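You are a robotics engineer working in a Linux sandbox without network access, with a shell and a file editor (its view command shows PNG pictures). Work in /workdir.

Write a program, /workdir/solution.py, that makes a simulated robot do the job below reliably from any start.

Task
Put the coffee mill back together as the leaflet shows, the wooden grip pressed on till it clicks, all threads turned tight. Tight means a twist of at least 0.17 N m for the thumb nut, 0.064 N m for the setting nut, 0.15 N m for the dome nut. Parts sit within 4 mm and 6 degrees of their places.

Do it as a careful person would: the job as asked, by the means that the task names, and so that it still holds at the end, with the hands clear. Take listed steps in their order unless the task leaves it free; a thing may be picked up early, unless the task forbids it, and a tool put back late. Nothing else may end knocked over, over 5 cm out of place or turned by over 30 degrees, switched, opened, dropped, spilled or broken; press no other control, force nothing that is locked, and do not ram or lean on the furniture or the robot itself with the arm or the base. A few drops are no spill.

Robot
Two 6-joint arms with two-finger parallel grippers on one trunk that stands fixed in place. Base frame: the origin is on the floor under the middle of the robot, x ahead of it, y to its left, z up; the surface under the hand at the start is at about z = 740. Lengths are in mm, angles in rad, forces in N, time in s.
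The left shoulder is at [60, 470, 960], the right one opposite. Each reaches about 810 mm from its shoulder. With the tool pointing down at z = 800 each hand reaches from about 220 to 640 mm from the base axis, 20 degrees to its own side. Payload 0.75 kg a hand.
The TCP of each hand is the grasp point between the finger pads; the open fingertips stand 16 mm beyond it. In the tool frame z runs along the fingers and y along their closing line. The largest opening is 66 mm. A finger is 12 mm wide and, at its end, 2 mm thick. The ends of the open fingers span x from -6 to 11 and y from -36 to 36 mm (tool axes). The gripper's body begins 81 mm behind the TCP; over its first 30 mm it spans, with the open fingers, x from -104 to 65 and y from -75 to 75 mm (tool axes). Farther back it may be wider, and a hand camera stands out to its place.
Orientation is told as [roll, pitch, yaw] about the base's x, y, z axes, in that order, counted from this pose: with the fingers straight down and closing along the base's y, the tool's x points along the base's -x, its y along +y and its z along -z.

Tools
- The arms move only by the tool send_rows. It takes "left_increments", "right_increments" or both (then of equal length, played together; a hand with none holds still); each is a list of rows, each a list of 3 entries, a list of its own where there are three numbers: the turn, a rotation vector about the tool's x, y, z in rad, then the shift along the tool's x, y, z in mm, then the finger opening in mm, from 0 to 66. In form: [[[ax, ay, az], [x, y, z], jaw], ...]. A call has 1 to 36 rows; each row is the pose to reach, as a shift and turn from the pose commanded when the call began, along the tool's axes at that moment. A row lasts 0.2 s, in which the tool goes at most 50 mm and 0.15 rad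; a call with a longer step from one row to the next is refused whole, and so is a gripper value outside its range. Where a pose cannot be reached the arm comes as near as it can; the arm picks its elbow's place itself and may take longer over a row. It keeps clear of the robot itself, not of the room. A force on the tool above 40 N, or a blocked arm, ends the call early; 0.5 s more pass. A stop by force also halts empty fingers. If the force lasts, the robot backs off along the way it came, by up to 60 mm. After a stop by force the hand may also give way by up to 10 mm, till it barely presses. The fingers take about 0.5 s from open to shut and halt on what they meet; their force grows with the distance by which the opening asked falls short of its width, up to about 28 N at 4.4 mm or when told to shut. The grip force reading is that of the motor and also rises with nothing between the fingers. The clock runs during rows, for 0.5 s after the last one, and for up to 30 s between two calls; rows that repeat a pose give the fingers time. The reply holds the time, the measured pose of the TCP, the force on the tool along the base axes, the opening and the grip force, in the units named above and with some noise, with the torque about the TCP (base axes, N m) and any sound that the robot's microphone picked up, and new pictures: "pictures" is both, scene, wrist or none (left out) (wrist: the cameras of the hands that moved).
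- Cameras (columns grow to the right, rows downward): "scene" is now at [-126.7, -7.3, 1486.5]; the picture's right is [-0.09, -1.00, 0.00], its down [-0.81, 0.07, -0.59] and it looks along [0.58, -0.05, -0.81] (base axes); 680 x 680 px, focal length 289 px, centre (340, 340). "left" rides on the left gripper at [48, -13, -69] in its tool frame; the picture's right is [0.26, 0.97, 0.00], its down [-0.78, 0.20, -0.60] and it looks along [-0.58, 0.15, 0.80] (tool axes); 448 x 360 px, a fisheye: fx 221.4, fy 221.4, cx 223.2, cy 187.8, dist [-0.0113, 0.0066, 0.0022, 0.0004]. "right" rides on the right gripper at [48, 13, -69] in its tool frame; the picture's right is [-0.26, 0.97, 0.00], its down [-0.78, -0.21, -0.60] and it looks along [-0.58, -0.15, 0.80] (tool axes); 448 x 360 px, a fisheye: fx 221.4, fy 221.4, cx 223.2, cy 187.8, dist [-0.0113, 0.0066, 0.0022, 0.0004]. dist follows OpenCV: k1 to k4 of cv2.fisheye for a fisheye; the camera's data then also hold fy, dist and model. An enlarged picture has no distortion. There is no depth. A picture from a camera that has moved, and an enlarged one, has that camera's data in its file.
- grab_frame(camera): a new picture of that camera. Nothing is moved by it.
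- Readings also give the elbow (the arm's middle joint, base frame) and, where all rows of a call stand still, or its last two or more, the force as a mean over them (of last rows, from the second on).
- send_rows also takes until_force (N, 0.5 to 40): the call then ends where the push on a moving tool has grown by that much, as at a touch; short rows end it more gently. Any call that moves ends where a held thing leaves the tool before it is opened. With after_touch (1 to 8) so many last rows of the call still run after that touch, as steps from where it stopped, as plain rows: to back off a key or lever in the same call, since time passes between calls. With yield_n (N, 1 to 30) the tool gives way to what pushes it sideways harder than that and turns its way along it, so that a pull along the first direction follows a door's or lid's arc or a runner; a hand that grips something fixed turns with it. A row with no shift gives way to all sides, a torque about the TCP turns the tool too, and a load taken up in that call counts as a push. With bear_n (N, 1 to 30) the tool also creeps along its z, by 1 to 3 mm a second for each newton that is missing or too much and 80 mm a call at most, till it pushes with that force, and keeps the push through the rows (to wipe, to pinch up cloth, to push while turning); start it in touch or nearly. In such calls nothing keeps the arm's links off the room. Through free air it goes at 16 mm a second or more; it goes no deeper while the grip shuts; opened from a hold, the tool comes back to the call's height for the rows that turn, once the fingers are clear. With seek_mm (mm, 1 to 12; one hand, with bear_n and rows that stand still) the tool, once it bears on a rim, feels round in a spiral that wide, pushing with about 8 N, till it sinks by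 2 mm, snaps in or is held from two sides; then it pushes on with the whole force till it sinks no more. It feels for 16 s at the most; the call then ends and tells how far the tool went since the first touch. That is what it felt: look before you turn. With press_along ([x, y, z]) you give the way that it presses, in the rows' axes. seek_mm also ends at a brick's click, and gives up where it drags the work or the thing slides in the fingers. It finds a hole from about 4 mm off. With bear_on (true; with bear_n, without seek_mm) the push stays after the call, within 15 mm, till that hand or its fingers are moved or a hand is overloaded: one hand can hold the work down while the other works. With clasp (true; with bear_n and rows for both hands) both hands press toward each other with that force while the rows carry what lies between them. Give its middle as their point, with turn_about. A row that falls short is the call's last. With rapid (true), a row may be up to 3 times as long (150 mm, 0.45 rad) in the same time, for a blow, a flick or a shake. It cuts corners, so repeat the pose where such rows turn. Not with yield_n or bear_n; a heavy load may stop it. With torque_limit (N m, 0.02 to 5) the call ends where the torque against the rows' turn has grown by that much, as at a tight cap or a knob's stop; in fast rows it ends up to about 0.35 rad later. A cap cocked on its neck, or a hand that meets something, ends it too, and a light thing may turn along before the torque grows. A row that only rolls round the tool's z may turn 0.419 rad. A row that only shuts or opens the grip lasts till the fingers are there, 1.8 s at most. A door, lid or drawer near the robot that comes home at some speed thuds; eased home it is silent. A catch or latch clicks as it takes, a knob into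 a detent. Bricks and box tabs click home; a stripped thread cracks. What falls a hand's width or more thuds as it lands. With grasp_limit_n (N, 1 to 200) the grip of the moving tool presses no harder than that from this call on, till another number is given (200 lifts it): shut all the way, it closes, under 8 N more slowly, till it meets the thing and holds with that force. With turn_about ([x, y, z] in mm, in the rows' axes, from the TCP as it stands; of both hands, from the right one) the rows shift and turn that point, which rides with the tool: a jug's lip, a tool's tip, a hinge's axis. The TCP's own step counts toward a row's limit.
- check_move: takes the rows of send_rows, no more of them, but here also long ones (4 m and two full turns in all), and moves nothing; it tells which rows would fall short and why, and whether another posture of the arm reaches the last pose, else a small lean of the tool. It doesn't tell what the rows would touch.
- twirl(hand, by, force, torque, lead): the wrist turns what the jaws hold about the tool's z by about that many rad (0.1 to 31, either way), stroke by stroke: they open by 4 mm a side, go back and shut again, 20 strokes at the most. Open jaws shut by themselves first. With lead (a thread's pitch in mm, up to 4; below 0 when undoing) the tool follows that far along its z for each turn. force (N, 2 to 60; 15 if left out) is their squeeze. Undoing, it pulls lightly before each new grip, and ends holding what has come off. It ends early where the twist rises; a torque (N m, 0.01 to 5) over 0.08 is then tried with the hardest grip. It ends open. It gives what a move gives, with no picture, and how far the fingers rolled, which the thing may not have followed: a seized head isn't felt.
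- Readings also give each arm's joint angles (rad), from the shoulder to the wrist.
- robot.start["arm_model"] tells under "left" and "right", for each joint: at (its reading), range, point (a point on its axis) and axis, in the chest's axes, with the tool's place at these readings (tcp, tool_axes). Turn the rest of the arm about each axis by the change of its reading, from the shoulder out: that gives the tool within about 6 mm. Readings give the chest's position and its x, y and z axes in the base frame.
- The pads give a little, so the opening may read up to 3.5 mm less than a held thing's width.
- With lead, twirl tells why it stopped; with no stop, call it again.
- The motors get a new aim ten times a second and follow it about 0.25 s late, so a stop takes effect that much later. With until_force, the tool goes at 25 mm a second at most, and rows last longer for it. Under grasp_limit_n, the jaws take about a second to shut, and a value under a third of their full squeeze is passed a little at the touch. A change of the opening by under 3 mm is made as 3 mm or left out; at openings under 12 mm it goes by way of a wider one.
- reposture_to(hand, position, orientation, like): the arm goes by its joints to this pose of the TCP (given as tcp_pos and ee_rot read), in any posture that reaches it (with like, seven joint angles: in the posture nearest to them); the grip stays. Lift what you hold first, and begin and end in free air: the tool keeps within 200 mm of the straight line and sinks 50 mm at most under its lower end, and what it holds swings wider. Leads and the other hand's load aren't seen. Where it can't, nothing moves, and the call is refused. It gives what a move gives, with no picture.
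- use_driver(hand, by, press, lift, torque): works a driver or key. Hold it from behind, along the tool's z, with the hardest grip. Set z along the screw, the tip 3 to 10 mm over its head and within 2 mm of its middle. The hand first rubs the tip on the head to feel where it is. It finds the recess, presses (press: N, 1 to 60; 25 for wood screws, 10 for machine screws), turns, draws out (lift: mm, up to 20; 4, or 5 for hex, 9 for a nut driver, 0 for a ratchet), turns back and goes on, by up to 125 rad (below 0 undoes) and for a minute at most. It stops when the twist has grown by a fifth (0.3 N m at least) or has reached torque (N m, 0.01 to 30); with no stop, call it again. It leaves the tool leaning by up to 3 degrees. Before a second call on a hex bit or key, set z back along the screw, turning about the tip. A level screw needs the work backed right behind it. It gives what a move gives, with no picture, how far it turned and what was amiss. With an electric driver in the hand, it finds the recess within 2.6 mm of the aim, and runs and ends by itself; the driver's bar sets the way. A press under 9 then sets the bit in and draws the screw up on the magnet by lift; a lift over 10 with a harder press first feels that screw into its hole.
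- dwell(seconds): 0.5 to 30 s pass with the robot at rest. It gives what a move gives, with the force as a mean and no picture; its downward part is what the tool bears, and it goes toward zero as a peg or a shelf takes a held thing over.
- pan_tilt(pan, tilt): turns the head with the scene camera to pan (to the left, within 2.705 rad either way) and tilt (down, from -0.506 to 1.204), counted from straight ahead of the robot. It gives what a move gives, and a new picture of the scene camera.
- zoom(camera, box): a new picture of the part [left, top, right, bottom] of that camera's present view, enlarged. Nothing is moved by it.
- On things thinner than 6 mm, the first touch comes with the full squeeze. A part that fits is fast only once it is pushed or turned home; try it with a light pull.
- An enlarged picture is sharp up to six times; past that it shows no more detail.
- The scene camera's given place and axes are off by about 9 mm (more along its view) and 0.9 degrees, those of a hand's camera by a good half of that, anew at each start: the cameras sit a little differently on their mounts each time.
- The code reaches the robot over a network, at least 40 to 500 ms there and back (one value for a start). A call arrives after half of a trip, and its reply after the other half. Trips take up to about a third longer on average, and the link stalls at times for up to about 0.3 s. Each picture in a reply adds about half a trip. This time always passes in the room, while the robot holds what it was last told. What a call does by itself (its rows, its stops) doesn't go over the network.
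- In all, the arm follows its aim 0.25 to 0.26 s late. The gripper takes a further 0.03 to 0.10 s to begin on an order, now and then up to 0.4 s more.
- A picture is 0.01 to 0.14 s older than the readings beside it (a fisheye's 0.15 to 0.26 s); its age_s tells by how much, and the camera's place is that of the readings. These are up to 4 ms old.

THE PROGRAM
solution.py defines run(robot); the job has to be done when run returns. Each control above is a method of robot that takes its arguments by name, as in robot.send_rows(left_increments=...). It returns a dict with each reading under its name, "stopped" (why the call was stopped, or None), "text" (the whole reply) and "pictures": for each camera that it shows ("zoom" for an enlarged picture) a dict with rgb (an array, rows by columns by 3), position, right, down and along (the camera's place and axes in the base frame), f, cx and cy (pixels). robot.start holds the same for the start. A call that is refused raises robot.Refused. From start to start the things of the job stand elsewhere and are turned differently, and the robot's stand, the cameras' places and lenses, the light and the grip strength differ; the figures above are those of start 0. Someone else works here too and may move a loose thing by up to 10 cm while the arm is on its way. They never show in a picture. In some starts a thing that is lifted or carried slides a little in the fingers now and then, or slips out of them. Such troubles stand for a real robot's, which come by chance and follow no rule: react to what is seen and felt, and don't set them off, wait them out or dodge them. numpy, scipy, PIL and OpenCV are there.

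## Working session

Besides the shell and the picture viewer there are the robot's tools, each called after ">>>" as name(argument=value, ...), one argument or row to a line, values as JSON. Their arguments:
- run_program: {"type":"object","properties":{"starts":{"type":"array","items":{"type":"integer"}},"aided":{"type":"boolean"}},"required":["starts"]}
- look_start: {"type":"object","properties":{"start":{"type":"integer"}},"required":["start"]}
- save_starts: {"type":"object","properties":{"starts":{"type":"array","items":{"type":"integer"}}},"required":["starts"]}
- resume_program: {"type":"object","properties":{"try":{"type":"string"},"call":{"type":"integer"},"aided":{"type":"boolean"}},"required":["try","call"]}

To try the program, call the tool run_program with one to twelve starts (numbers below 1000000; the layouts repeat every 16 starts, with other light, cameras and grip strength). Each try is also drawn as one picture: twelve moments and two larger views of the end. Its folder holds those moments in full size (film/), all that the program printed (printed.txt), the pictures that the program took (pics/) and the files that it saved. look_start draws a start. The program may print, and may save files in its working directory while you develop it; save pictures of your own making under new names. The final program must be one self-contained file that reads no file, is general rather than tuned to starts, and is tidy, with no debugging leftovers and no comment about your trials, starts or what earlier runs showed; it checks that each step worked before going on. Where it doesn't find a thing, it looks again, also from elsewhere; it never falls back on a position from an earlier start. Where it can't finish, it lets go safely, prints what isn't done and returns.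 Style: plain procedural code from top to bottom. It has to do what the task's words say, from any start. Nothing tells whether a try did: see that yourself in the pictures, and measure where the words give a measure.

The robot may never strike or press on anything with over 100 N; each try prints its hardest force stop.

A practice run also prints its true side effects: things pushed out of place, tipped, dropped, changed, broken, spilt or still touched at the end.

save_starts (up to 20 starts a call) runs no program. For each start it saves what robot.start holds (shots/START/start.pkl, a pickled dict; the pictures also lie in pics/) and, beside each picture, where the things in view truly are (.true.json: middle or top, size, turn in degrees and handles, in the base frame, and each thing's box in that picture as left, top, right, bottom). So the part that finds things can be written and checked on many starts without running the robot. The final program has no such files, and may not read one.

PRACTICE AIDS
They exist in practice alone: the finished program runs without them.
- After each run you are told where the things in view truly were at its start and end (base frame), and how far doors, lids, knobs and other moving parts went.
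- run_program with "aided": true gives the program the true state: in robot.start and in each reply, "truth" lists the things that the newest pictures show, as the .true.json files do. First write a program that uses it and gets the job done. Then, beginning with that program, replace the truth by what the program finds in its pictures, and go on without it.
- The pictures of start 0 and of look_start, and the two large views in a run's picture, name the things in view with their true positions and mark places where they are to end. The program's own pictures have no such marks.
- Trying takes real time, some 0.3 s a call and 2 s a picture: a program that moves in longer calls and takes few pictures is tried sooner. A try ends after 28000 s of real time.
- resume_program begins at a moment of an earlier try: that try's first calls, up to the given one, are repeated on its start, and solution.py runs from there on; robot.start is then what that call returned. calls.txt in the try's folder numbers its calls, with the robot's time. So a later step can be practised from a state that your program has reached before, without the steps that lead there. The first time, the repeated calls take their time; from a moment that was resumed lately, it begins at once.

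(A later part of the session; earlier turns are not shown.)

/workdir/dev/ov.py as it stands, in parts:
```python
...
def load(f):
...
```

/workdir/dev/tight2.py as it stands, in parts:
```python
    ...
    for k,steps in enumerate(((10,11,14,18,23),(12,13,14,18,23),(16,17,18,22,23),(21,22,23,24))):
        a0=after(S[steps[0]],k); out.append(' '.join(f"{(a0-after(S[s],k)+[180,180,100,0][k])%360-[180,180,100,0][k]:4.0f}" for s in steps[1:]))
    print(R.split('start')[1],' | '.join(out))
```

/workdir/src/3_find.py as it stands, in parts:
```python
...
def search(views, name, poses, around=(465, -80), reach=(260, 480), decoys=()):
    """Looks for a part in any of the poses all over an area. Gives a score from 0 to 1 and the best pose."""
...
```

```bash
cd /workdir; cp -r src backup/src_h
sed -i 's/after(S\[steps\[0\]\],k)/after(S.get(steps[0],9999),k)/; s/after(S\[s\],k)/after(S.get(s,9999),k)/' dev/tight2.py; python3 dev/tight2.py '057*'
cat > dev/tt.py <<'E'
import sys,re,glob
# compact trace of a tightening step: tt.py RUNGLOB step
for R in sorted(glob.glob('/workdir/runs/'+sys.argv[1])):
    s=open(R+'/log.txt').read(); parts=re.split(r'=+ step (\d+)',s); out=[]
    for k,txt in zip(parts[1::2],parts[2::2]):
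        if k!=sys.argv[2]: continue
        for l in txt.split('\n'):
            if 'centre' in l: continue
            m=re.search(r'grip_nut .* w (\S+)',l)
            if m: out.append(f'|w{m[1][1:]}')
            m=re.search(r'turn (\w+) .*Mz (\S+) Fz (\S+) w (\S+)',l)
            if m: out.append(f'{float(m[2])*100:.0f}'); w=m[4]
            m=re.search(r'twist (\S+)',l)
            if m: out.append(f'({float(m[1])*100:.0f})')
            if 'MISHAP' in l: out.append('!'+l.split('MISHAP')[1][:25]+'!')
            if 'glide True -1 ' in l: out.append('\n    >')
    print(R.split('start')[1],' '.join(out))
E
python3 dev/tt.py '057*[26]' 13 | cut -c1-420
```

```text
22 -134   31   31   31 |  -41   93   93   93 |  -88   -6   -6   -6 |  123  291  291
43  -57   98  nan  nan |  138  147  nan  nan |  nan  nan  nan  nan |  nan  nan  nan
49   47   47   47   47 |  -43   27   27   26 |  -61  -10  -10   -9 |  101   98  nan
50   17   33   33   32 |   78  119  119  119 |  -74   -7   -8   -8 |  172   42   43
51  -30   29   28   29 | -130   17   16   17 |  -77   -5   -5   -5 |  144   32   32
52   20 -111 -154 -160 |  173  172  170  170 |  -47   -8   -8   -9 |  135  356  357
53   18   47   46   46 |  -39   39   38   37 |  197   -6   -6   -6 |  147  123  123
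56   22   49   49   49 |  -49   51   51   51 |  -86   -8   -8   -8 |  125   80   79
58  -33   45   45   43 |  -33   65   65   64 |  -76    0    0    0 |  323  130  130
60  nan  nan  nan  nan |  nan  nan  nan  nan |  nan  nan  nan  nan |  nan  nan  nan
62  -16   13   13   12 |  -71  110  110  110 |  -43   -7   -8   -7 |  110   70   69
7 -116   61   61   60 |  -42   98   98   97 |  -51   -9   -9   -9 |  115  131  131
22 
    > |w2.2 5 11 6 13 10 |w2.2 8 17 17 19 24 10 32 (16) 31 (16) |w2.2 25 34 (15) 39 (21) 43 (20) |w2.2 39 (18) 43 (22) 35 (21) |w2.2 31 (18) 44 (19) 42 (23) |w2.2 26 (19) 38 (21) 31 (22) 12 |w2.2 34 (19) 42 (23) 14 |w2.2 37 (19) 35 (22) 35 (11) |w2.2 33 (13) 17 14 43 (32) 
    > |w3.7 |w2.2 20 21 21 19 21 19 22 13 25 17 |w2.2 16 21 22 20 24 28 27 27 23 27 24 33 (12) |w2.2 27 23 32 (17) 45 (18) 42 (20) |w2.2 35 (17) 44 (23) 36 (15) |w2.2 26 (11) 38 (18) 42 (19) |w2.2 31 (18) 37 (18) 12 12 15 14 14 17 |w2.2 36 (21) 38 (25) 
    > |w2.2 40 (33)
52 |w2.1 9 7 11 9 11 |w2.1 10 8 7 8 8 |w2.1 9 9 9 10 16 |w2.1 14 19 18 15 21 26 25 11 7 31 (18) |w2.1 28 36 (19) 41 (21) 35 (19) 31 (20) |w2.1 27 (20) 33 (22) 38 (22) 36 (24) |w2.1 34 (23) 41 (24) 37 (24) |w2.1 32 (24) 42 (25) 33 (26) 
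    > |w3.8 |w3.8 |w2.1 13 13 14 13 15 12 |w2.1 15 21 16 16 12 16 17 17 20 13 |w2.1 13 15 13 19 22 19 16 19 |w2.1 18 16 13 18 16 19 20 24 18 20 |w2.1 18 18 16 18 16 16 18 22 22 23 23 19 |w2.1 19 20 19 18 18 23 19 27 22 22 21 25 |w2.1 23 23 19 22 22 20 25 28 26 29 24 20 |w2.1 20 26 26 22 21 26 21 20 27 24 23 27 |w2.1 22 29 27 24 25 25 25 26 29 24 31 (16) 31 (16) |w2.1 24 30 (16) 32 (15) 32 (16) 30 (15) 11 10 20 |w2.1 
    > |w2.1 38 (27) 38 (32) 
    > |w2.1 39 (20) 37 (19) 47 (19) |w2.1 37 (21) 34 (20) |w2.1 32 (19) 37 (19) 33 (20) |w2.1 20 13 11 17 24 (17) 18 |w2.1 26 (12) 33 (29) 
    > |w2.1 37 (30) 39 (35)
56 
    > |w3.7 |w3.7 |w2.3 5 9 7 11 8 |w2.1 15 19 24 28 35 (17) 38 (19) 43 (21) 48 (22) 46 (20) 50 (24) 55 (26) 47 (23) |w2.1 48 (23) 47 (25) |w2.1 51 (24) 56 (26) |w2.3 56 (28) 
    > |w3.7 |w3.7 |w2.1 34 (17) 34 (15) 44 (19) 47 (23) 48 (21) 52 (22) 57 (22) 50 (23) |w2.1 42 (20) 52 (23) 52 (23) |w2.1 49 (23) 53 (23) 53 (28) 
    > |w2.3 58 (27) 52 (27) 49 (28) |w2.1 46 (26) 46 (27) 45 (26) |w2.3 57 (27)
62 
    > |w3.8 |w3.8 |w2.3 6 8 6 10 13 |w2.3 9 12 20 19 27 27 35 (14) 42 (20) |w2.3 11 16 13 17 25 21 22 28 |w2.3 45 (27) 46 (25) 43 (27) |w2.3 44 (24) 14 10 21 33 (19) 18 30 (17) 29 (18) 22 25 |w2.3 46 (37) 
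    > |w3.8 |w3.8 |w2.3 30 (12) 45 (22) 38 (18) 54 (24) 51 (22) |w2.4 35 (24) 43 (20) 13 |w2.3 49 (20) 46 (22) 45 (19) |w2.3 45 (20) 43 (23) 39 (20) |w2.3 45 (22) 46 (21) 39 (21) |w2.3 44 (26) 
    > |w2.3 43 (34)
```

```bash
cd /workdir; cat > dev/rd.py <<'E'
import sys,re,glob,pickle,numpy as np
# true angle at each grip of a run-down: rd.py RUNGLOB step nutindex
for R in sorted(glob.glob('/workdir/runs/'+sys.argv[1])):
    C=pickle.load(open(R+'/calls.pkl','rb')); s=open(R+'/log.txt').read(); parts=re.split(r'=+ step (\d+)',s); out=[]; k=int(sys.argv[3])
    def rel(T):
        c=[t for t in T if t['name']=='mill case']
        if not c: return None
        c=c[0]; a=np.radians(c['yaw']+90); p=np.array(c['centre'][:2])+(k*2-1)*50*np.array([-np.sin(a),np.cos(a)])
        t=[t for t in T if t['name']=='thumb nut' and np.linalg.norm(p-t['centre'][:2])<8]
        return (c['yaw']-t[0]['yaw'],t[0]['centre'][2]) if t else None
    A=[(n,rel(r['truth'])) for n,c,r in C if r.get('truth') and rel(r['truth'])]; last=None; tot=0
    for kk,txt in zip(parts[1::2],parts[2::2]):
        if kk not in sys.argv[2].split(','): continue
        for l in txt.split('\n'):
            m=re.search(r'\[(\d+) .*grip_nut h=(\S+) .* w (\S+)',l)
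            if m:
                a,z=[x for n,x in A if n<=int(m[1])][-1]
                if last is not None: tot+=(a-last+30)%360-30
                last=a; out.append(f'[{tot-2160:.0f} h{float(m[2]):.1f} w{m[3][1:]}]')
            m=re.search(r'turn (\w+) q6 (\S+)',l)
            if m and kk!='13': out.append(m[2]+('S' if m[1]=='True' else ''))
            if 'MISHAP' in l: out.append('!'+l.split('MISHAP')[1][:25]+'!')
    print(R.split('start')[1],' '.join(out))
E
for s in 52 43 50 22 7; do python3 dev/rd.py 057_start$s 10 0;  python3 dev/rd.py 057_start$s 12 1; done;  python3 dev/rd.py 057_start52 10,13 0 | cut -c200-900
```

```text
52 [-2160 h6.0 w2.1] 2.59 [-1886 h5.2 w2.1] 2.59 [-1616 h4.5 w2.1] 2.59 [-1347 h3.8 w2.1] 2.52S ! the mill is not where it! [-1063 h3.1 w2.4] 2.58 [-780 h2.5 w2.7] -0.47S
52 [-2160 h6.3 w2.1] 2.59 [-1889 h5.5 w2.1] 2.60 [-1619 h4.7 w2.1] 2.59 [-1350 h3.8 w2.1] 2.59 [-1081 h3.0 w2.1] 2.59 [-812 h2.6 w2.1] 2.59 [-540 h1.8 w2.1] 2.59 [-270 h0.9 w2.1] 1.75
43 [-2160 h6.1 w2.0] 2.59 [-1881 h5.4 w2.2] 2.59 [-1610 h4.6 w2.2] 2.59 [-1339 h3.9 w2.2] 2.59 [-1068 h3.1 w2.2] 2.59 [-798 h2.4 w2.0] 2.58 [-529 h1.8 w2.2] 2.59 [-258 h1.2 w2.0] 1.38
43 [-2160 h11.0 w2.2] 2.59 ! the fingers did not clos! [-1852 h5.6 w2.6] 2.58 [-1619 h-1.1 w3.8] 2.59 [-1353 h4.0 w2.6] 2.59 [-1114 h3.8 w2.6] 2.59 [-876 h3.5 w2.0] 2.59 [-601 h2.3 w2.2] 2.59 [-329 h1.8 w2.0] 1.03
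50 [-2160 h5.9 w3.8] 2.59 [-1877 h5.0 w3.5] 2.59 [-1598 h4.4 w3.5] 2.59 [-1326 h3.7 w3.5] 2.58 [-1052 h2.8 w3.5] 2.59 [-780 h2.1 w3.3] 2.59 [-512 h1.5 w3.5] 2.59 [-251 h0.8 w3.8] 2.55
50 [-2160 h5.7 w3.5] 2.59 ! the fingers did not clos! [-2181 h5.4 w3.5] 2.59 [-1893 h5.3 w3.8] 2.59 [-1625 h4.4 w3.5] 2.59 [-1342 h3.5 w3.5] 2.59 [-1084 h2.8 w3.5] 2.59 [-812 h2.1 w3.8] 2.59 [-546 h1.5 w3.5] 1.00S
22 [-2160 h6.4 w2.9] 2.59 [-1875 h5.5 w2.9] 2.59 [-1605 h4.7 w2.6] 2.58 [-1336 h4.3 w2.6] 2.59 [-1065 h3.4 w3.3] 2.59 [-795 h3.0 w2.9] 2.60 [-525 h1.9 w2.9] 2.59 [-254 h1.3 w2.9] -0.01
22 [-2160 h5.8 w2.2] 2.59 [-1865 h5.3 w2.2] 2.59 [-1595 h4.5 w2.2] 2.59 [-1325 h3.7 w2.2] 2.59 [-1056 h3.0 w2.2] 2.59 [-786 h2.2 w2.2] 2.59 [-516 h1.5 w2.2] 2.58 [-247 h0.8 w2.2] 1.46
7 [-2160 h5.7 w2.9] 2.58 [-1908 h5.5 w2.4] 2.59 [-1637 h5.1 w2.4] 2.59 [-1368 h4.1 w2.5] 2.59 [-1097 h3.5 w2.4] 2.59 [-827 h2.7 w2.4] 2.59 [-557 h2.0 w2.6] 2.59 [-287 h1.3 w2.4] 0.83
7 [-2160 h5.3 w2.1] 2.59 [-1868 h5.0 w2.1] 2.59 [-1598 h4.1 w2.1] 2.59 [-1329 h3.5 w2.1] 2.58 [-1059 h2.8 w2.1] 2.59 [-789 h1.8 w2.1] 2.59 [-520 h1.0 w2.1] 2.59 [-250 h0.1 w2.1] 1.52
w2.1] [-683 h0.2 w2.1] [-683 h0.3 w2.1] [-683 h0.4 w2.1] [-682 h0.1 w2.1] [-683 h0.2 w2.1] [-683 h0.2 w2.1] [-683 h0.9 w3.8] [-683 h1.2 w3.8] [-683 h0.9 w2.1] [-637 h1.0 w2.1] [-593 h1.0 w2.1] [-548 h0.9 w2.1] [-503 h0.8 w2.1] [-457 h0.8 w2.1] [-413 h0.7 w2.1] [-370 h0.7 w2.1] [-325 h0.7 w2.1] [-282 h0.6 w2.1] [-241 h0.7 w2.1] [-199 h0.8 w2.1] [-155 h0.6 w2.1] [-151 h0.6 w2.1] ! the thumb nut does not c! [-146 h-0.0 w2.1] [-146 h0.7 w2.1] [-142 h0.4 w2.1] [-139 h0.6 w2.1] [-137 h0.4 w2.1] [-93 h0.6 w2.1] [-83 h0.1 w2.1]
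```

```bash
cd /workdir; python3 dev/tt.py '057*' 22 | cut -c1-330; python3 dev/tt.py '057*' 17 | tr -d '\n' | cut -c1-1200; echo; grep -h "MISHAP" runs/057_start{7,43,49,50,52,58,60}/log.txt | cut -c1-100
```

```text
22 
    > |w2.2 9 7 10 5 12 |w2.2 6 8 18 6 15 17 |w2.2 18 20 19 24 24 25 29 (12) 27 (13) 32 (19) 29 (17) |w2.2 31 (17) 29 (19) 31 (18) 34 (22) 37 (21) 36 (21) 41 (27) 41 (23) 43 (24) 42 (24) 41 (25) 45 (29)
43 
49 
    > |w2.1 7 
    > |w2.1 8 
    > |w2.1 8 
    > |w2.1 7 
    > |w2.1 11 
    > |w2.1 13 15 16 21 20 20 24 23 26 24 |w2.3 24 26 28 (16) 34 (20) 37 (20) 37 (24) 40 (20) 40 (24) |w2.1 32 (18) 42 (21) 41 (25) 41 (24) 42 (26) 45 (25) 44 (27) 35 (25) |w2.1 35 (19) 44 (26) 47 (28)
50 
    > |w2.1 10 |w2.3 4 
    > |w2.1 8 
    > |w2.3 17 16 18 16 23 18 18 23 27 (14) 23 |w2.6 24 26 31 (16) 34 (21) 33 (18) 35 (19) 35 (24) 35 (22) 40 (25) 39 (20) |w2.3 26 35 (20) 41 (28) 47 (26) 44 (26) 48 (27) 44 (27) 48 (30)
51 
    > |w2.0 6 |w2.4 7 
    > |w2.0 13 
    > |w2.4 14 19 18 21 17 17 18 24 25 21 27 (14) 29 (14) |w2.4 25 27 (17) 30 (19) 31 (17) 36 (21) 33 (22) 40 (21) 41 (24) 41 (25) 37 (27) 42 (26) 44 (26) |w2.4 39 (24) 41 (25) 49 (29)
52 
    > |w2.1 6 |w2.1 12 
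    > |w2.1 10 
    > |w2.1 17 15 20 21 22 23 22 25 28 (15) 27 (15) 29 (16) 31 (16) |w2.1 28 (13) 28 (17) 35 (20) 31 (18) 31 (21) 41 (22) 35 (22) 36 (23) 38 (25) 42 (23) 40 (24) 45 (25) |w2.1 33 (21) 45 (25) 45 (28) 47 (29)
53 
    > |w2.1 8 
    > |w2.1 9 
    > |w2.1 10 
    > |w2.1 18 15 16 12 21 24 24 24 26 26 |w2.1 24 29 (15) 27 (18) 34 (17) 31 (18) 33 (19) 33 (21) 32 (21) 34 (22) 38 (25) 38 (25) 40 (27) |w2.1 38 (21) 43 (26) 44 (27) 43 (26) 47 (30)
56 
    > |w2.3 4 
    > |w2.1 4 
    > |w2.1 11 
    > |w2.3 7 16 16 13 27 (14) 27 (15) |w2.3 28 (16) 23 32 (18) 33 (20) 33 (20) 35 (21) 37 (18) 38 (20) 38 (22) 34 (21) 39 (24) 36 (24) |w2.1 30 (23) 46 (24) 41 (26) 44 (25) 49 (30)
58 
    > |w2.1 7 
    > |w2.1 6 
    > |w2.1 5 
    > |w2.1 4 
    > |w2.1 6 
    > |w2.1 6 ! the crank does not turn ! 
    > |w2.4 11 9 8 6 9 |w2.1 9 13 12 20 22 22 |w2.1 21 27 (16) 27 (16) 24 29 (19) 30 (15) 30 (19) 31 (18) 33 (17) 38 (21) |w2.1 30 (22) 39 (21) 41 (23) 41 (24) 43 (24) 42 (21) 45 (25) 46 (25) 45 (27) 53 (31)
60 
62 
    > |w2.2 11 
    > |w2.2 4 
    > |w2.2 1 
    > |w2.2 6 
    > |w2.2 10 
    > |w2.4 4 8 5 8 16 |w2.2 17 16 16 16 16 19 22 21 19 23 24 27 (15) |w2.3 22 26 26 32 (17) 36 (16) 35 (19) 40 (24) 39 (22) 38 (23) 45 (27) |w2.3 37 (24) 43 (23) 44 (25) 47 (27) 49 (30)
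7 
    > |w2.1 7 
    > |w2.1 8 
    > |w2.1 7 
    > |w2.1 7 |w2.1 11 17 20 16 22 20 21 20 24 24 |w2.2 24 29 (17) 30 (14) 31 (16) 35 (22) 34 (21) 34 (19) 41 (21) 38 (20) 41 (20) |w2.2 29 (23) 40 (22) 44 (20) 45 (23) 45 (26) 49 (27) 51 (27) 51 (28) 41 (29)
22     > |w0.7 -3 -3 -443 49     > |w0.4 3 -2 150     > |w1.2 2 -4 751     > |w0.4 -4 -1 052     > |w1.1 -1 16 |w0.5 13 |w1.1 11 |w1.1 11 |w1.1 0 -2 153     > |w2.8 17 |w1.1 -2 -2 -256     > |w0.6 -3 3 -658     > |w0.4 -3 -1 19 |w0.4 -2 18 |w0.4 7 0 -360 62     > |w0.8 -1 -3 07 |w0.6 -1 -3 -2

[2703 4455s] MISHAP the grip does not go onto the crank
[658 879s] MISHAP the fingers did not close on the thumb 2 nut as they should
[1022 1284s] MISHAP stopped in row 3 (left hand): the held thing left the tool; the commanded pose i
[1755 2027s] MISHAP the setting does not sit in the fingers as it should
[1789 2081s] MISHAP the setting does not sit in the fingers as it should
[1836 2166s] MISHAP the setting does not sit in the fingers as it should
[1871 2218s] MISHAP the setting does not sit in the fingers as it should
[1910 2274s] MISHAP the setting does not sit in the fingers as it should
[1948 2329s] MISHAP the setting does not sit in the fingers as it should
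[148 252s] MISHAP the board does not sit in the fingers as it should
[2026 2792s] MISHAP the grip does not sit in its place
[2079 2964s] MISHAP the grip is nowhere to be seen
[2131 3134s] MISHAP the grip is nowhere to be seen
[2184 3304s] MISHAP the grip is nowhere to be seen
[454 626s] MISHAP stopped in row 9 (left hand): the held thing left the tool; the commanded pose is 
[724 971s] MISHAP the fingers did not close on the thumb 2 nut as they should
[2037 2481s] MISHAP the mill is not where it was
[2358 2887s] MISHAP the grip does not sit in its place
[178 294s] MISHAP stopped in row 7 (left hand): the held thing left the tool; the commanded pose is 
[560 862s] MISHAP the mill is not where it was
[1390 1893s] MISHAP the thumb nut does not come tight
[209 354s] MISHAP the fingers did not close on the tray as they should
[1984 2921s] MISHAP the crank does not turn with the dome nut
[600 1142s] MISHAP stopped in row 9 (right hand): the held thing left the tool; the commanded pose i
[861 1657s] MISHAP stopped in row 1 (right hand): the held thing left the tool; the commanded pose i
[1035 1991s] MISHAP stopped in row 5 (right hand): the held thing left the tool; the commanded pose 
[1296 2547s] MISHAP no hand can bring the bridge to its place
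[1562 3098s] MISHAP no hand can bring the bridge to its place
[1753 3489s] MISHAP stopped in row 5 (right hand): the held thing left the tool; the commanded pose 
```

```bash
cd /workdir && ls && cat src/8_job.py
```

```text
__pycache__
backup
dev
mk.py
mkx.sh
pics
runs
shots
solution.py
src
start0

# ---------------------------------------------------------------- the leaflet's steps

BESIDE = [(0, 0), (.9, 0), (-.9, 0), (0, .9), (0, -.9), (1.1, 1.1), (-1.1, -1.1), (1.1, -1.1), (-1.1, 1.1)]
TRAY_IN_HAND = flat(-50, 0, 12)  # as far as the tray goes into the case with the fingers on it
TRAY_TILTS = (35, 43)
CRANK_YAW = 28  # at which the crank points at the right arm
FREE_TURNS = {'thumb': 5.9, 'setting': 5.8, 'dome': 4.5}  # of each nut, till it is just short of its seat


def tilts_for(name):
    return {'dome': (0, 0), 'tray': TRAY_TILTS}.get(name, ANY_TILT)


def clears_base(spot):
    """Whether the robot, which goes by its readings, lets the right gripper pass its base plate with the tray."""
    return apply(forward('right', angles_for('right', spot @ aim([-75, 0, 45], 0, 43))), [0, 0, -92])[0] > 267


def bring_case():
    """Clears a place near the robot and stands the case there, with its front toward the right arm."""
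    fixed = cKDTree(np.vstack([dots_of(name)[:, :2] for name in ('rest 2', 'bridge', 'crank')]))
    yaw = next((yaw for yaw in range(90, 100, 2) if clears_base(flat(262, 0, TABLE, yaw))), 100)
    spots = [flat(262, y, TABLE, yaw) for y in range(0, 50, 8)]
    WORK['spot'] = max(spots, key=lambda spot: min(40, fixed.query(dots_of('case', spot)[:, :2])[0].min()))
    WORK['reserved'] = [dots_of(name, WORK['spot'] @ SEATS[name]) for name in ('case', 'board')]
    for name in sorted(SEATS, key=lambda name: name == 'tray'):
        goal = WORK['spot'] @ (TRAY_IN_HAND if name == 'tray' else SEATS[name])
        for _ in range(4):
            if name not in ('case', 'bridge', 'crank') and in_the_way(name, THINGS[name]):
                put_aside(name, goal, tilts_for(name))
    WORK['reserved'] = []
    hand, end = grasp('case', WORK['spot'])
    start, others = THINGS['case'], cKDTree(obstacles('case'))
    shifts = [step for step in grid(range(-120, 1, 8), span(48, 8), [0])
              if norm((start[:3, 3] + step - SHOULDERS[hand])[:2]) < 672]
    nearer = max(shifts, key=lambda step: min(15, others.query(dots_of('case')[::5] + step)[0].min()) - norm(step) / 20)
    move(hand, frame(nearer + [0, 0, 20]) @ tool(hand))  # at full stretch the arm is too weak to lift it
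    for _ in range(2):
        learn_lag(hand)
        move(hand, raised(tool(hand), 25))
    learn_lag(hand)
    set_down(hand, end)


def entry_of(name, yaw):
    """The pose in which a part meets what it goes onto."""
    host, _, height, _ = ENTRIES[kind_of(name)]
    seat = raised(seat_of(name, yaw), height)
    if host == 'crank':
        return frame(apply(THINGS[host], [0, -80.2, 21]), aligned(seat, THINGS[host][:3, 2])[:3, :3])
    if host != 'case':
        seat[:2, 3] = apply(THINGS[host], [0, 0, DOTS[host][:, 2].max()])[:2]
    return aligned(seat)


def slip_down(hand, pose, depth, point):
    """Lets a threaded part sink along its rod; where it catches on a shoulder, lifts it a little and tries beside."""
    for x, y in BESIDE:
        beside = frame([x, y, 0]) @ pose
        if x or y:
            caught = tool(hand)[2, 3] - pose[2, 3]
            press(hand, 0)
            move(hand, raised(beside, caught + 9), 5)
            move(hand, raised(beside, caught + 5), 5, settle=False)
        if glide(hand, beside, depth, point, 2) or tool(hand)[2, 3] < pose[2, 3] - depth + 1.5:
            return True
    return False


def take_aim(hand, name, yaw):
    """Brings the held part over the mill, looks at both, and gives the tool's pose in which they meet."""
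    arm, (host, hover, height, _) = ARMS[hand], ENTRIES[kind_of(name)]
    entry = entry_of(name, yaw)
    pose, marks = raised(entry, hover - height) @ arm['grip'], [entry[:3, 3]]
    rods = [host] if 'bridge' in BUILT else []
    if name == 'bridge':
        marks, rods = [*marks, *marks, *apply(THINGS['case'], [(0, -50, 143), (0, 50, 143)])], ['case', 'spindle']
    travel(hand, pose if name == 'board' else vantage(hand, pose, np.array(marks)), 30)
    learn_lag(hand)
    if locate_load(hand) > (5 if name == 'dome' else 9):
        raise Mishap(f'the {name} has tipped in the fingers')
    if name != 'board':
        locate_mill(hand_view(hand, entry[:3, 3] - [0, 0, 15], 50), rods)
    return entry_of(name, yaw) @ arm['grip']


def lower_on(hand, name, yaw):
    """Lowers the held part onto the mill as far as it goes freely."""
    host, hover, height, last = ENTRIES[kind_of(name)]
    for x, y in BESIDE[:1] + BESIDE:
        pose = frame([x, y, 0]) @ take_aim(hand, name, yaw)
        point = inv(ARMS[hand]['grip'])[:3, 3]
        move_exactly(hand, raised(pose, hover - height - 4))
        move(hand, raised(pose, 11), 6, settle=False)
        if glide(hand, pose, min(4, height - last), point, force=3):
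            if name == 'bridge':  # on the spindle now, it has yet to meet the studs
                slip_down(hand, pose, 25, point)
                pose[:2, 3] += seat_of(name)[:2, 3] - apply(pose, point)[:2]
            if slip_down(hand, pose, height - last, point):
                return
        press(hand, 0)
        move(hand, raised(pose, hover - height))
    raise Mishap(f'the {name} does not go onto the {host}')


def put_on(name):
    """Fetches a part and lowers it onto the mill. Gives the hand, which still holds it."""
    hand, end = grasp(name, raised(seat_of(name), ENTRIES[kind_of(name)][3]), tilts_for(name))
    move(hand, raised(tool(hand), 40), 10)
    if name == 'dome':  # with the wrist wound back for a first stroke
        end = end @ flat(yaw=np.degrees(angles_for(hand, end @ ARMS[hand]['grip'])[5] + 2.3))
    lower_on(hand, name, yaw_of(end))
    return hand


def check_seated(hand, name, lowest, highest):
    """Looks, from several sides if need be, whether a part that was let go sits within these heights over its seat."""
    BUILT.append(name)
    place, yaw = tool(hand), yaw_of(THINGS[name])
    shifts = grid(span(2.5, .5), span(2.5, .5), np.arange(lowest, highest + .1, .5))
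    for aside in ([0, 0, 0], [-20, 0, -20], [0, 30, -20], [0, -30, -20]):
        if any(aside):
            ARMS[hand]['jaw'] = 66
            travel(hand, place @ frame(aside))
        THINGS[name] = seat_of(name, yaw)
        seen = locate_mill(hand_view(hand, dots_of(name).mean(0), 65), [name], shifts)[name]
        if seen['score'] > .5 and lowest - 2 < (inv(seat_of(name)) @ seen['pose'])[2, 3] < highest + 2:
            return
    BUILT.remove(name)
    WORK['strays'].append(name)
    raise Mishap(f'the {name} does not sit in its place')


def add(name):
    hand = put_on(name)
    let_go(hand, max(50, ENTRIES[name][2] + 20))
    check_seated(hand, name, 0, 7 * (name == 'grip'))


def add_board():
    """The held board hides the studs, so the hand looks at them beforehand, from where it will be."""
    hand, grip, _, end = way_for('board', seat_of('board'), ANY_TILT)
    park(other(hand))
    ARMS[hand]['jaw'] = 66
    travel(hand, raised(end, ENTRIES['board'][1]) @ grip @ frame([0, 0, -20]))
    locate_mill(hand_view(hand))
    locate_mill(hand_view(hand, THINGS['case'][:3, 3] + [0, 0, 115], 70))
    add('board')


def start_tray(hand):
    """Brings the tray's far end into its slot. A tray that misses the slot shows by pushing the case along."""
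    for y, z in 2 * np.array(BESIDE[:1] + BESIDE[:5]):
        travel(hand, THINGS['case'] @ flat(-145, 0, 30) @ ARMS[hand]['grip'], 30)
        learn_lag(hand)
        locate_load(hand)
        locate_mill(hand_view(hand))
        slot = aligned(THINGS['case']) @ flat(0, y, TRAY_IN_HAND[2, 3] + z)
        for x in (-135, -124, -106):
            move_exactly(hand, slot @ flat(x) @ ARMS[hand]['grip'], 5)
        if succeeds(locate_mill, hand_view(hand)) and (inv(slot) @ THINGS['case'])[0, 3] < 6:
            return slot
        move(hand, slot @ flat(-145) @ ARMS[hand]['grip'])
    raise Mishap('the tray does not go into its slot')


def add_tray():
    hand, _ = grasp('tray', THINGS['case'] @ TRAY_IN_HAND, TRAY_TILTS)
    move(hand, raised(tool(hand), 40), 10)
    slot = start_tray(hand)
    for x in (-80, TRAY_IN_HAND[0, 3]):
        move_exactly(hand, slot @ flat(x) @ ARMS[hand]['grip'], 5)
    let_go(hand, 0)
    BUILT.append('tray')
    THINGS['tray'] = seat_of('tray') @ flat(-37.5)
    move(hand, frame(-45 * THINGS['case'][:3, 0]) @ tool(hand))


def shut_tray():
    """Pushes the tray home by its knob, swaying it so that its front plate finds the slot."""
    hand, knob = 'right', aim([-58.5, 0, 18.5], 0, 43) @ frame([-3, 0, -9])
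    for _ in range(5):
        travel(hand, THINGS['case'] @ aim([-112, 0, 85], 0, 15))
        short = -(inv(seat_of('tray')) @ THINGS['tray'])[0, 3]
        shifts = grid(np.arange(short - 58, short + 4, .7), span(5, 1), [0]) @ THINGS['case'][:3, :3].T
        seen = locate_mill(hand_view(hand, apply(THINGS['case'], [-70, 0, 35]), 65), ['tray'], shifts)['tray']
        start, short = THINGS['tray'] @ knob, -(inv(seat_of('tray')) @ THINGS['tray'])[0, 3]
        if seen['score'] < .5:
            continue
        if short < 1.8:
            return
        ARMS[hand]['jaw'] = 32
        move(hand, frame(THINGS['case'][:3, :3] @ [-25, 0, 15]) @ start, 12)
        move_exactly(hand, start, 6)
        set_jaw(hand, 0)
        home = seat_of('tray') @ knob
        ways = [[-min(short, 9), 0, 0]] + [[x, 2.5 * (-1) ** i, 0] for i, x in enumerate(np.linspace(-6, 2, 7))]
        for way in ways + [[3, 0, 0]]:
            move(hand, frame(THINGS['case'][:3, :3] @ way) @ home, 4, settle=False)
        press(hand, 0)
        set_jaw(hand, 60)
        THINGS['tray'] = seat_of('tray')
        move(hand, frame(THINGS['case'][:3, :3] @ [-35, 0, 15]) @ home)
    raise Mishap('the tray does not shut')


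def nut_grip(hand, name, aside=0):
    """The tool's pose upright over a nut, with the wrist wound back as far as it goes and its axis aside of the nut's."""
    poses = [aim(apply(THINGS[name], [0, 0, 7]) + [0, 0, 11.5], yaw) @ frame([-aside, 0, 0])
             for yaw in all_round(8, yaw_of(THINGS[name]) + 22.5)]
    return min(poses, key=lambda pose: abs(angles_for(hand, pose)[5] + 2.25))


def locate_nut(hand, name):
    locate_mill(hand_view(hand, THINGS[name][:3, 3], 45), [name], grid(span(2.5, .5), span(2.5, .5), span(4, .5)))
    return (inv(THINGS['bridge']) @ THINGS[name] + SEATS['bridge'] - SEATS[name])[2, 3]


def reach_nut(hand, name):
    """Sets the open fingers round a nut on the mill."""
    park(other(hand))
    ARMS[hand]['jaw'] = GRIPS[kind_of(name)][0][1] + 9
    travel(hand, raised(nut_grip(hand, name), 40))
    locate_nut(hand, name)
    move_exactly(hand, raised(nut_grip(hand, name), 22))
    glide(hand, nut_grip(hand, name), -1, [0, 0, 10], 2)


def centre_camera(hand, name):
    """Looks at a nut from two opposite sides, to find just where the wrist's axis lies in the picture."""
    places = []
    for angle in (np.pi, -np.pi):
        roll(hand, angle)
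        locate_nut(hand, name)
        places.append(apply(THINGS[name], [0, 0, 8]))
    ARMS[hand]['mount'] = frame((places[0] - places[1]) @ tool(hand)[:3, :3] * [.5, .5, 0]) @ ARMS[hand]['mount']


def grip_nut(hand, name, aside=0):
    """Grips the nut between the fingers anew, for the next stroke. Gives its height above its seat."""
    width = GRIPS[kind_of(name)][0][1]
    press(hand, 0)
    set_jaw(hand, width + 9)
    roll(hand, angles_for(hand, nut_grip(hand, name))[5] - joints(hand)[5])
    height = locate_nut(hand, name)
    pose = nut_grip(hand, name, aside)
    if (np.abs(change_to(pose, tool(hand))[:5]) > [4, 4, 2, .035, .035]).any():
        move_exactly(hand, raised(pose, 7))
        glide(hand, pose, -.7, [0, 0, 10])
    roll(hand, angles_for(hand, pose)[5] - joints(hand)[5])
    trim(hand, pose)
    if abs(set_jaw(hand, 0) - width + 1) > 3:
        raise Mishap(f'the fingers did not close on the {name} nut as they should')
    return height


def turn_nut(hand, name, angle, rate=.4, **options):
    before = joints(hand)[5]
    stopped = roll(hand, min(angle, HIGHEST[5] - before), rate, **options)
    THINGS[name] = THINGS[name] @ flat(yaw=np.degrees(before - joints(hand)[5]))
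    WORK['turned'][name] += joints(hand)[5] - before
    return stopped


def leave_nut(hand, name):
    press(hand, 0)
    set_jaw(hand, GRIPS[kind_of(name)][0][1] + 9)
    move(hand, raised(tool(hand), 45), 10)


def run_down(name, force):
    """Turns a nut down its thread till it nears its seat. The push keeps what it goes onto from turning along."""
    hand = 'left'
    reach_nut(hand, name)
    centre_camera(hand, name)
    for _ in range(16):
        low = grip_nut(hand, name) < 3.2
        rest = 2 * np.pi * FREE_TURNS[kind_of(name)] - WORK['turned'][name] if low else np.inf
        press(hand, force)
        if turn_nut(hand, name, max(rest, .1), torque_limit=.06) and low or rest < 5:
            return leave_nut(hand, name)
    raise Mishap(f'the {name} nut does not run down its thread')


def grip_narrowest(hand, name):
    """Takes a nut by its narrowest flats and in the middle of the pads, for only so do they pass on much torque."""
    for _ in range(3):
        grip_nut(hand, name, 2)
        if reading(hand, 'width') < 23.1:
            break
        THINGS[name] = THINGS[name] @ flat(yaw=360 / FLATS[kind_of(name)])
    return reading(hand, 'width')


def twist(hand):
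    """The torque that the wrist still bears at rest, when most of its own friction has eased."""
    return np.mean([call('dwell', seconds=seconds)[f'{hand}_moment'][2] for seconds in (1, .5, .5)])


def tighten(name, torque, force):
    """Turns a nut on bit by bit till it bears the torque, or nearly that where the fingers slip. Gives the angle."""
    hand, before, least = 'left', WORK['turned'][name], torque - .06
    reach_nut(hand, name)
    for _ in range(14):
        width = grip_narrowest(hand, name)
        press(hand, force)
        stroke = 0
        while stroke < .8:
            angle = .2 if stroke and reading(hand, 'moment')[2] < .14 else .07
            stroke += angle
            turn_nut(hand, name, angle, .05)
            if reading(hand, 'moment')[2] > torque - .02 and twist(hand) > torque:
                leave_nut(hand, name)
                return WORK['turned'][name] - before
            if abs(reading(hand, 'width') - width) > .5:
                torque = max(least, torque - .02)
                break
    raise Mishap(f'the {name} nut does not come tight')


def tighten_thumb_nuts():
    """Each nut rocks the bridge under the other, so they are taken in turn till one needs no more turning."""
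    for count, name in enumerate(['thumb 2', 'thumb'] * 4):
        if tighten(name, .31, 10) < .45 and count:
            return
    raise Mishap('the thumb nuts do not stay tight')


def tighten_setting_nut():
    """Turns it till the wrist is stopped twice over, pushing harder with each new grip lest the spindle turn along."""
    hand, name = 'left', 'setting'
    reach_nut(hand, name)
    for force in range(15, 23):
        grip_nut(hand, name)
        for angle, rate, limit in ((5.2, .2, .05), (1.4, .04, .066), (1.4, .04, .066)):
            press(hand, force)
            if not turn_nut(hand, name, angle, rate, torque_limit=limit):
                break
        else:
            return leave_nut(hand, name)
    raise Mishap('the setting nut does not come tight')


def add_nut(name):
    hand = put_on(name)
    if name == 'dome':  # it stands on the very tip of the spindle till its thread has caught
        press(hand, 4)
        roll(hand, HIGHEST[5] - joints(hand)[5], .25)
    let_go(hand, 60)
    WORK['turned'][name] = 0
    check_seated(hand, name, 4, 8)


def reach_crank(grip):
    """Brings the right hand level to the crank's end, to a pose given in the crank's frame."""
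    park('left')
    ARMS['right']['jaw'] = 66
    travel('right', aligned(THINGS['crank']) @ flat(0, -55) @ grip)
    crank = aligned(locate_crank('right'))
    move_exactly('right', crank @ flat(0, -38) @ grip)
    ARMS['right']['barring'] = True
    move_exactly('right', crank @ grip)
    trim('right', crank @ grip)


def leave_crank():
    ARMS['right']['barring'] = False
    set_jaw('right', 66)
    move('right', tool('right') @ frame([0, 0, -55]))


def bring_crank_round():
    """Turns the spindle on by the dome nut till the crank points at the right arm."""
    for _ in range(6):
        survey()
        angle = np.radians((yaw_of(THINGS['crank']) - CRANK_YAW + 14) % 360 - 14)
        if angle < .25:
            return
        reach_nut('left', 'dome')
        for share in [1] if angle < 4.4 else [.5, .5]:
            grip_nut('left', 'dome')
            press('left', 4)
            turn_nut('left', 'dome', share * (angle - .05))
        leave_nut('left', 'dome')
    raise Mishap('the crank does not turn with the dome nut')


def tighten_dome():
    """The right hand's fingers stand on both sides of the crank meanwhile, so that the spindle can't turn."""
    bring_crank_round()
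    reach_crank(aim([0, -70, 7], 90, 80))
    set_jaw('right', 20)
    tighten('dome', .28, 6)
    leave_crank()


def add_grip():
    bring_crank_round()
    add('grip')


def click_grip_home():
    """Squeezes grip and crank together, since a push from above would lever the spindle over."""
    reach_crank(aim([0, -80.2, 22], 90, 90) @ flat(yaw=90) @ frame([-2.5, 0, -6]))
    home = 42 < set_jaw('right', 0) < 44.5 or 'snap' in ROBOT['now']['text']
    leave_crank()
    if not home:
        raise Mishap('the grip did not click')


def get_ready():
    for hand in ARMS:
        anchor(hand)
    calibrate(find_all())


STEPS = [('finding the parts', get_ready), ('case', bring_case), ('top board', add_board), ('tray', add_tray),
         ('shutting the tray', shut_tray), ('burr ring', add, 'ring'), ('spindle', add, 'spindle'),
         ('hopper', add, 'hopper'), ('bridge', add, 'bridge'), ('first thumb nut', add_nut, 'thumb'),
         ('running it down', run_down, 'thumb', 8), ('second thumb nut', add_nut, 'thumb 2'),
         ('running it down', run_down, 'thumb 2', 8), ('tightening the thumb nuts', tighten_thumb_nuts),
         ('spacer', add, 'spacer'), ('setting nut', add_nut, 'setting'), ('running it down', run_down, 'setting', 10),
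         ('tightening the setting nut', tighten_setting_nut), ('crank', add, 'crank'),
         ('collar', add, 'collar'), ('dome nut', add_nut, 'dome'), ('running it down', run_down, 'dome', 7),
         ('tightening the dome nut', tighten_dome), ('wooden grip', add_grip), ('pressing the grip on', click_grip_home),
         ('clearing the hands', park, *ARMS)]


def recover():
    """After a mishap, empties and parks both hands and finds the mill and the parts that went astray."""
    for hand, arm in ARMS.items():
        if lost_load(hand):
            THINGS[arm['held']] = flat(*tool(hand)[:2, 3], TABLE)
            WORK['strays'].append(arm['held'])
            arm['held'] = None
        if arm['barring']:
            leave_crank()
        press(hand, 0)
        if arm['held']:
            set_down(hand, arm['origin'])
        set_jaw(hand, max(arm['jaw'], reading(hand, 'width') + 9, 30))
    park(*ARMS)
    for hand in ARMS:
        anchor(hand)
    if 'board' in BUILT and not succeeds(survey):
        survey(120)
    while WORK['strays']:
        find_again(WORK['strays'][-1])
        WORK['strays'].pop()


def attempt(step, arguments):
    """Tries a step a few times, and tells whether it was done. Either way the hands end empty."""
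    for _ in range(6):
        if succeeds(step, *arguments):
            return True
        if not any(succeeds(recover) for _ in range(3)):
            break
    return False


def run(robot):
    ROBOT.update(link=robot, now=robot.start)
    for number, (_, step, *arguments) in enumerate(STEPS):
        if not attempt(step, arguments):
            print('Not done: ' + ', '.join(title for title, *_ in STEPS[number:]) + '.')
            return
    print('The mill is together.')
```

```bash
cd /workdir && cat src/7_handle.py
```

```text
# ---------------------------------------------------------------- taking and leaving parts

def viewing(pose):
    """The pose from which to look at what the fingers would hold; a tilted hand carries its camera lower."""
    return raised(pose, 45 - 55 * min(0, pose[2, 0]))


def take(hand, name, grip, width):
    """Grips the part over which the hand hovers."""
    arm, pose = ARMS[hand], raised(THINGS[name] @ grip, sunk(THINGS[name] @ grip, opening_for(width)))
    move_exactly(hand, raised(pose, 26))
    move(hand, raised(pose, 13), 6, settle=False)
    if glide(hand, pose, -1.2, [0, 0, 10], 2):
        trim(hand, pose)
    else:
        press(hand, 0)
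    held = set_jaw(hand, 0)
    if not width - 4.5 < held < width + 2.5:
        set_jaw(hand, opening_for(width))
        move(hand, raised(pose, 45))
        WORK['missed'].append(pose)
        WORK['strays'].append(name)
        raise Mishap(f'the fingers did not close on the {name} as they should')
    arm.update(held=name, grip=inv(THINGS[name]) @ pose, width=held, origin=THINGS[name])


def reach_for(hand, name, grip, width):
    """Goes to a part and grips it if it is still where it was; if not, finds it again and gives False."""
    expected = THINGS[name]
    park(other(hand))
    ARMS[hand]['jaw'] = opening_for(max(width, 28))
    travel(hand, viewing(expected @ grip))
    if not locate(hand, name):
        find_again(name)
    elif norm(THINGS[name][:3, 3] - expected[:3, 3]) < 6:
        ARMS[hand]['jaw'] = opening_for(width)
        take(hand, name, grip, width)
    return ARMS[hand]['held'] == name


def let_go(hand, rise=50):
    arm = ARMS[hand]
    press(hand, 0)
    pose = tool(hand)
    THINGS[arm['held']], arm['held'] = pose @ inv(arm['grip']), None
    set_jaw(hand, opening_for(arm['width']) - 3)
    learn_lag(hand)
    if rise:
        move(hand, raised(pose, rise), 10)


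def set_down(hand, pose):
    """Puts the held part on the table or on its rest, and looks how it has come to lie."""
    arm = ARMS[hand]
    name, goal = arm['held'], pose @ arm['grip']
    goal = raised(goal, sunk(goal, opening_for(arm['width'])))
    travel(hand, raised(goal, 50), 20 if name == 'case' else 30)
    learn_lag(hand)
    move_exactly(hand, raised(goal, 24))
    move(hand, raised(goal, 10), 6, settle=False)
    glide(hand, goal, 1, [0, 0, 10], 2.5, 8 if name == 'case' else 3)
    let_go(hand, (viewing(goal) - goal)[2, 3])
    THINGS[name] = aligned(THINGS[name], pose[:3, 2])
    THINGS[name][2, 3] = pose[2, 3] if pose[2, 3] > TABLE + 7 else TABLE
    stayed_upright = max(tilt_of(pose), tilt_of(arm['origin'])) < 1
    if not (stayed_upright and locate(hand, name) or examine(name)):
        find_again(name)


def in_the_way(name, pose):
    """Whether a part stands where the mill is to be built, or where the tray goes into it."""
    x, y, _ = apply(inv(WORK['spot']), dots_of(name, pose)).T
    return ((np.abs(x) < 115) & (np.abs(y) < 115) | (x < 0) & (np.abs(y) < 62) & (x > -290)).any()


def free_spots(name, pose, goal, room):
    """Places on the table for a part in a stance, with room round it; those that make the least detour come first."""
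    others, footprint = cKDTree(obstacles(name)[:, :2]), DOTS[kind_of(name)][::len(DOTS[kind_of(name)]) // 150 + 1]
    upright = tilt_of(pose) < 1
    yaws, step = all_round(1 if upright and kind_of(name) not in SYMMETRY else 12), 20 if upright else 40
    spots = grid(range(260, 601, step), span(280, step), yaws)
    detours = sum(weight * norm(spots[:, :2] - middle_of(name, end)[:2], axis=1)
                  + (tilt_of(THINGS[name]) < 30) * ((spots[:, 2] - yaw_of(end) + 180) % 360 - 180) ** 2 / 50
                  for end, weight in ((THINGS[name], 1), (goal, 1.5)))
    for x, y, yaw in spots[np.argsort(detours)]:
        spot = flat(x, y, 0, yaw) @ pose
        dots = apply(spot, footprint)[:, :2]
        if (norm([x, y] - WORK['spot'][:2, 3]) > 135 + room and dots[:, 1].max() < 335 - room
                and others.query(dots, distance_upper_bound=room)[0].min() > room and not in_the_way(name, spot)):
            yield spot


def plan_aside(name, taking, pose, goal, onward):
    """Plans how to bring a part into a stance at a free spot; onward gives the cost of going on from a spot."""
    for room in (45, 25, 12) if taking else ():
        plans = []
        for _, spot in zip(range(80), free_spots(name, pose, goal, room)):
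            cost, *plan = best_carry(name, taking, holds(name, spot, taking, True), spot)
            more = onward(spot) if plan else np.inf
            if more < CRAMPED:
                plans.append((cost + more, plan))
            if len(plans) == (4 if tilt_of(pose) < 1 and kind_of(name) not in SYMMETRY else 12):
                break
        if plans:
            return min(plans, key=lambda entry: entry[0])[1]


def put_aside(name, goal, tilts):
    """Moves a part to a spot from which it can be brought to the goal.

    A toppled part is stood up there, or else turned so that it can be, or else tipped as far as the arm allows.
    """
    taking, placing = holds(name, THINGS[name], any_hold(name)), final_holds(name, goal, tilts)

    def to_goal(spot):
        return best_carry(name, holds(name, spot, placing), placing, goal)[0]

    def to_upright(spot):
        upright, lying = flat(*spot[:2, 3], TABLE), holds(name, spot, any_hold(name))
        return best_carry(name, lying, holds(name, upright, lying, True), upright)[0]

    tilt, choices = tilt_of(THINGS[name]), [(stance(name), to_goal)]
    if 60 < tilt < 110 and kind_of(name) not in SYMMETRY:
        choices.append((stance(name, tilt), to_upright))
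    for lean in (0, 45, 65, 88, 110, 135):
        for way in all_round(4 if lean and kind_of(name) in SYMMETRY else 1) if lean < max(1, tilt - 30) else ():
            axes = turn([0, np.radians(lean), 0]) @ turn([0, 0, np.radians(way)]) @ stance(name)[:3, :3]
            choices.append((grounded(name, axes), lambda spot: 0))
    choices.append((grounded(name, THINGS[name][:3, :3]), lambda spot: 0))
    plan = next(filter(None, (plan_aside(name, taking, pose, goal, onward) for pose, onward in choices)), None)
    if not plan:
        WORK['strays'].append(name)
        raise Mishap(f'no hand can move the {name}')
    hand, grip, width, end = plan
    if reach_for(hand, name, grip, width):
        move(hand, raised(tool(hand), 40))
        succeeds(locate_load, hand)
        set_down(hand, end)


def way_for(name, goal, tilts):
    """Plans how to bring a part to the goal; where no one grip will do, it first moves the part on the table."""
    for _ in range(9):
        placing = final_holds(name, goal, tilts)
        cost, *plan = best_carry(name, holds(name, THINGS[name], placing), placing, goal)
        if cost < CRAMPED and tilt_of(THINGS[name]) < 30:
            return plan
        put_aside(name, goal, tilts)
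    raise Mishap(f'no hand can bring the {name} to its place')


def grasp(name, goal, tilts=ANY_TILT):
    """Grips a part so that it can be brought to the goal. Gives the hand and the pose in which the part will arrive."""
    for _ in range(5):
        hand, grip, width, end = way_for(name, goal, tilts)
        if reach_for(hand, name, grip, width):
            return hand, end
    raise Mishap(f'the {name} could not be gripped')
```

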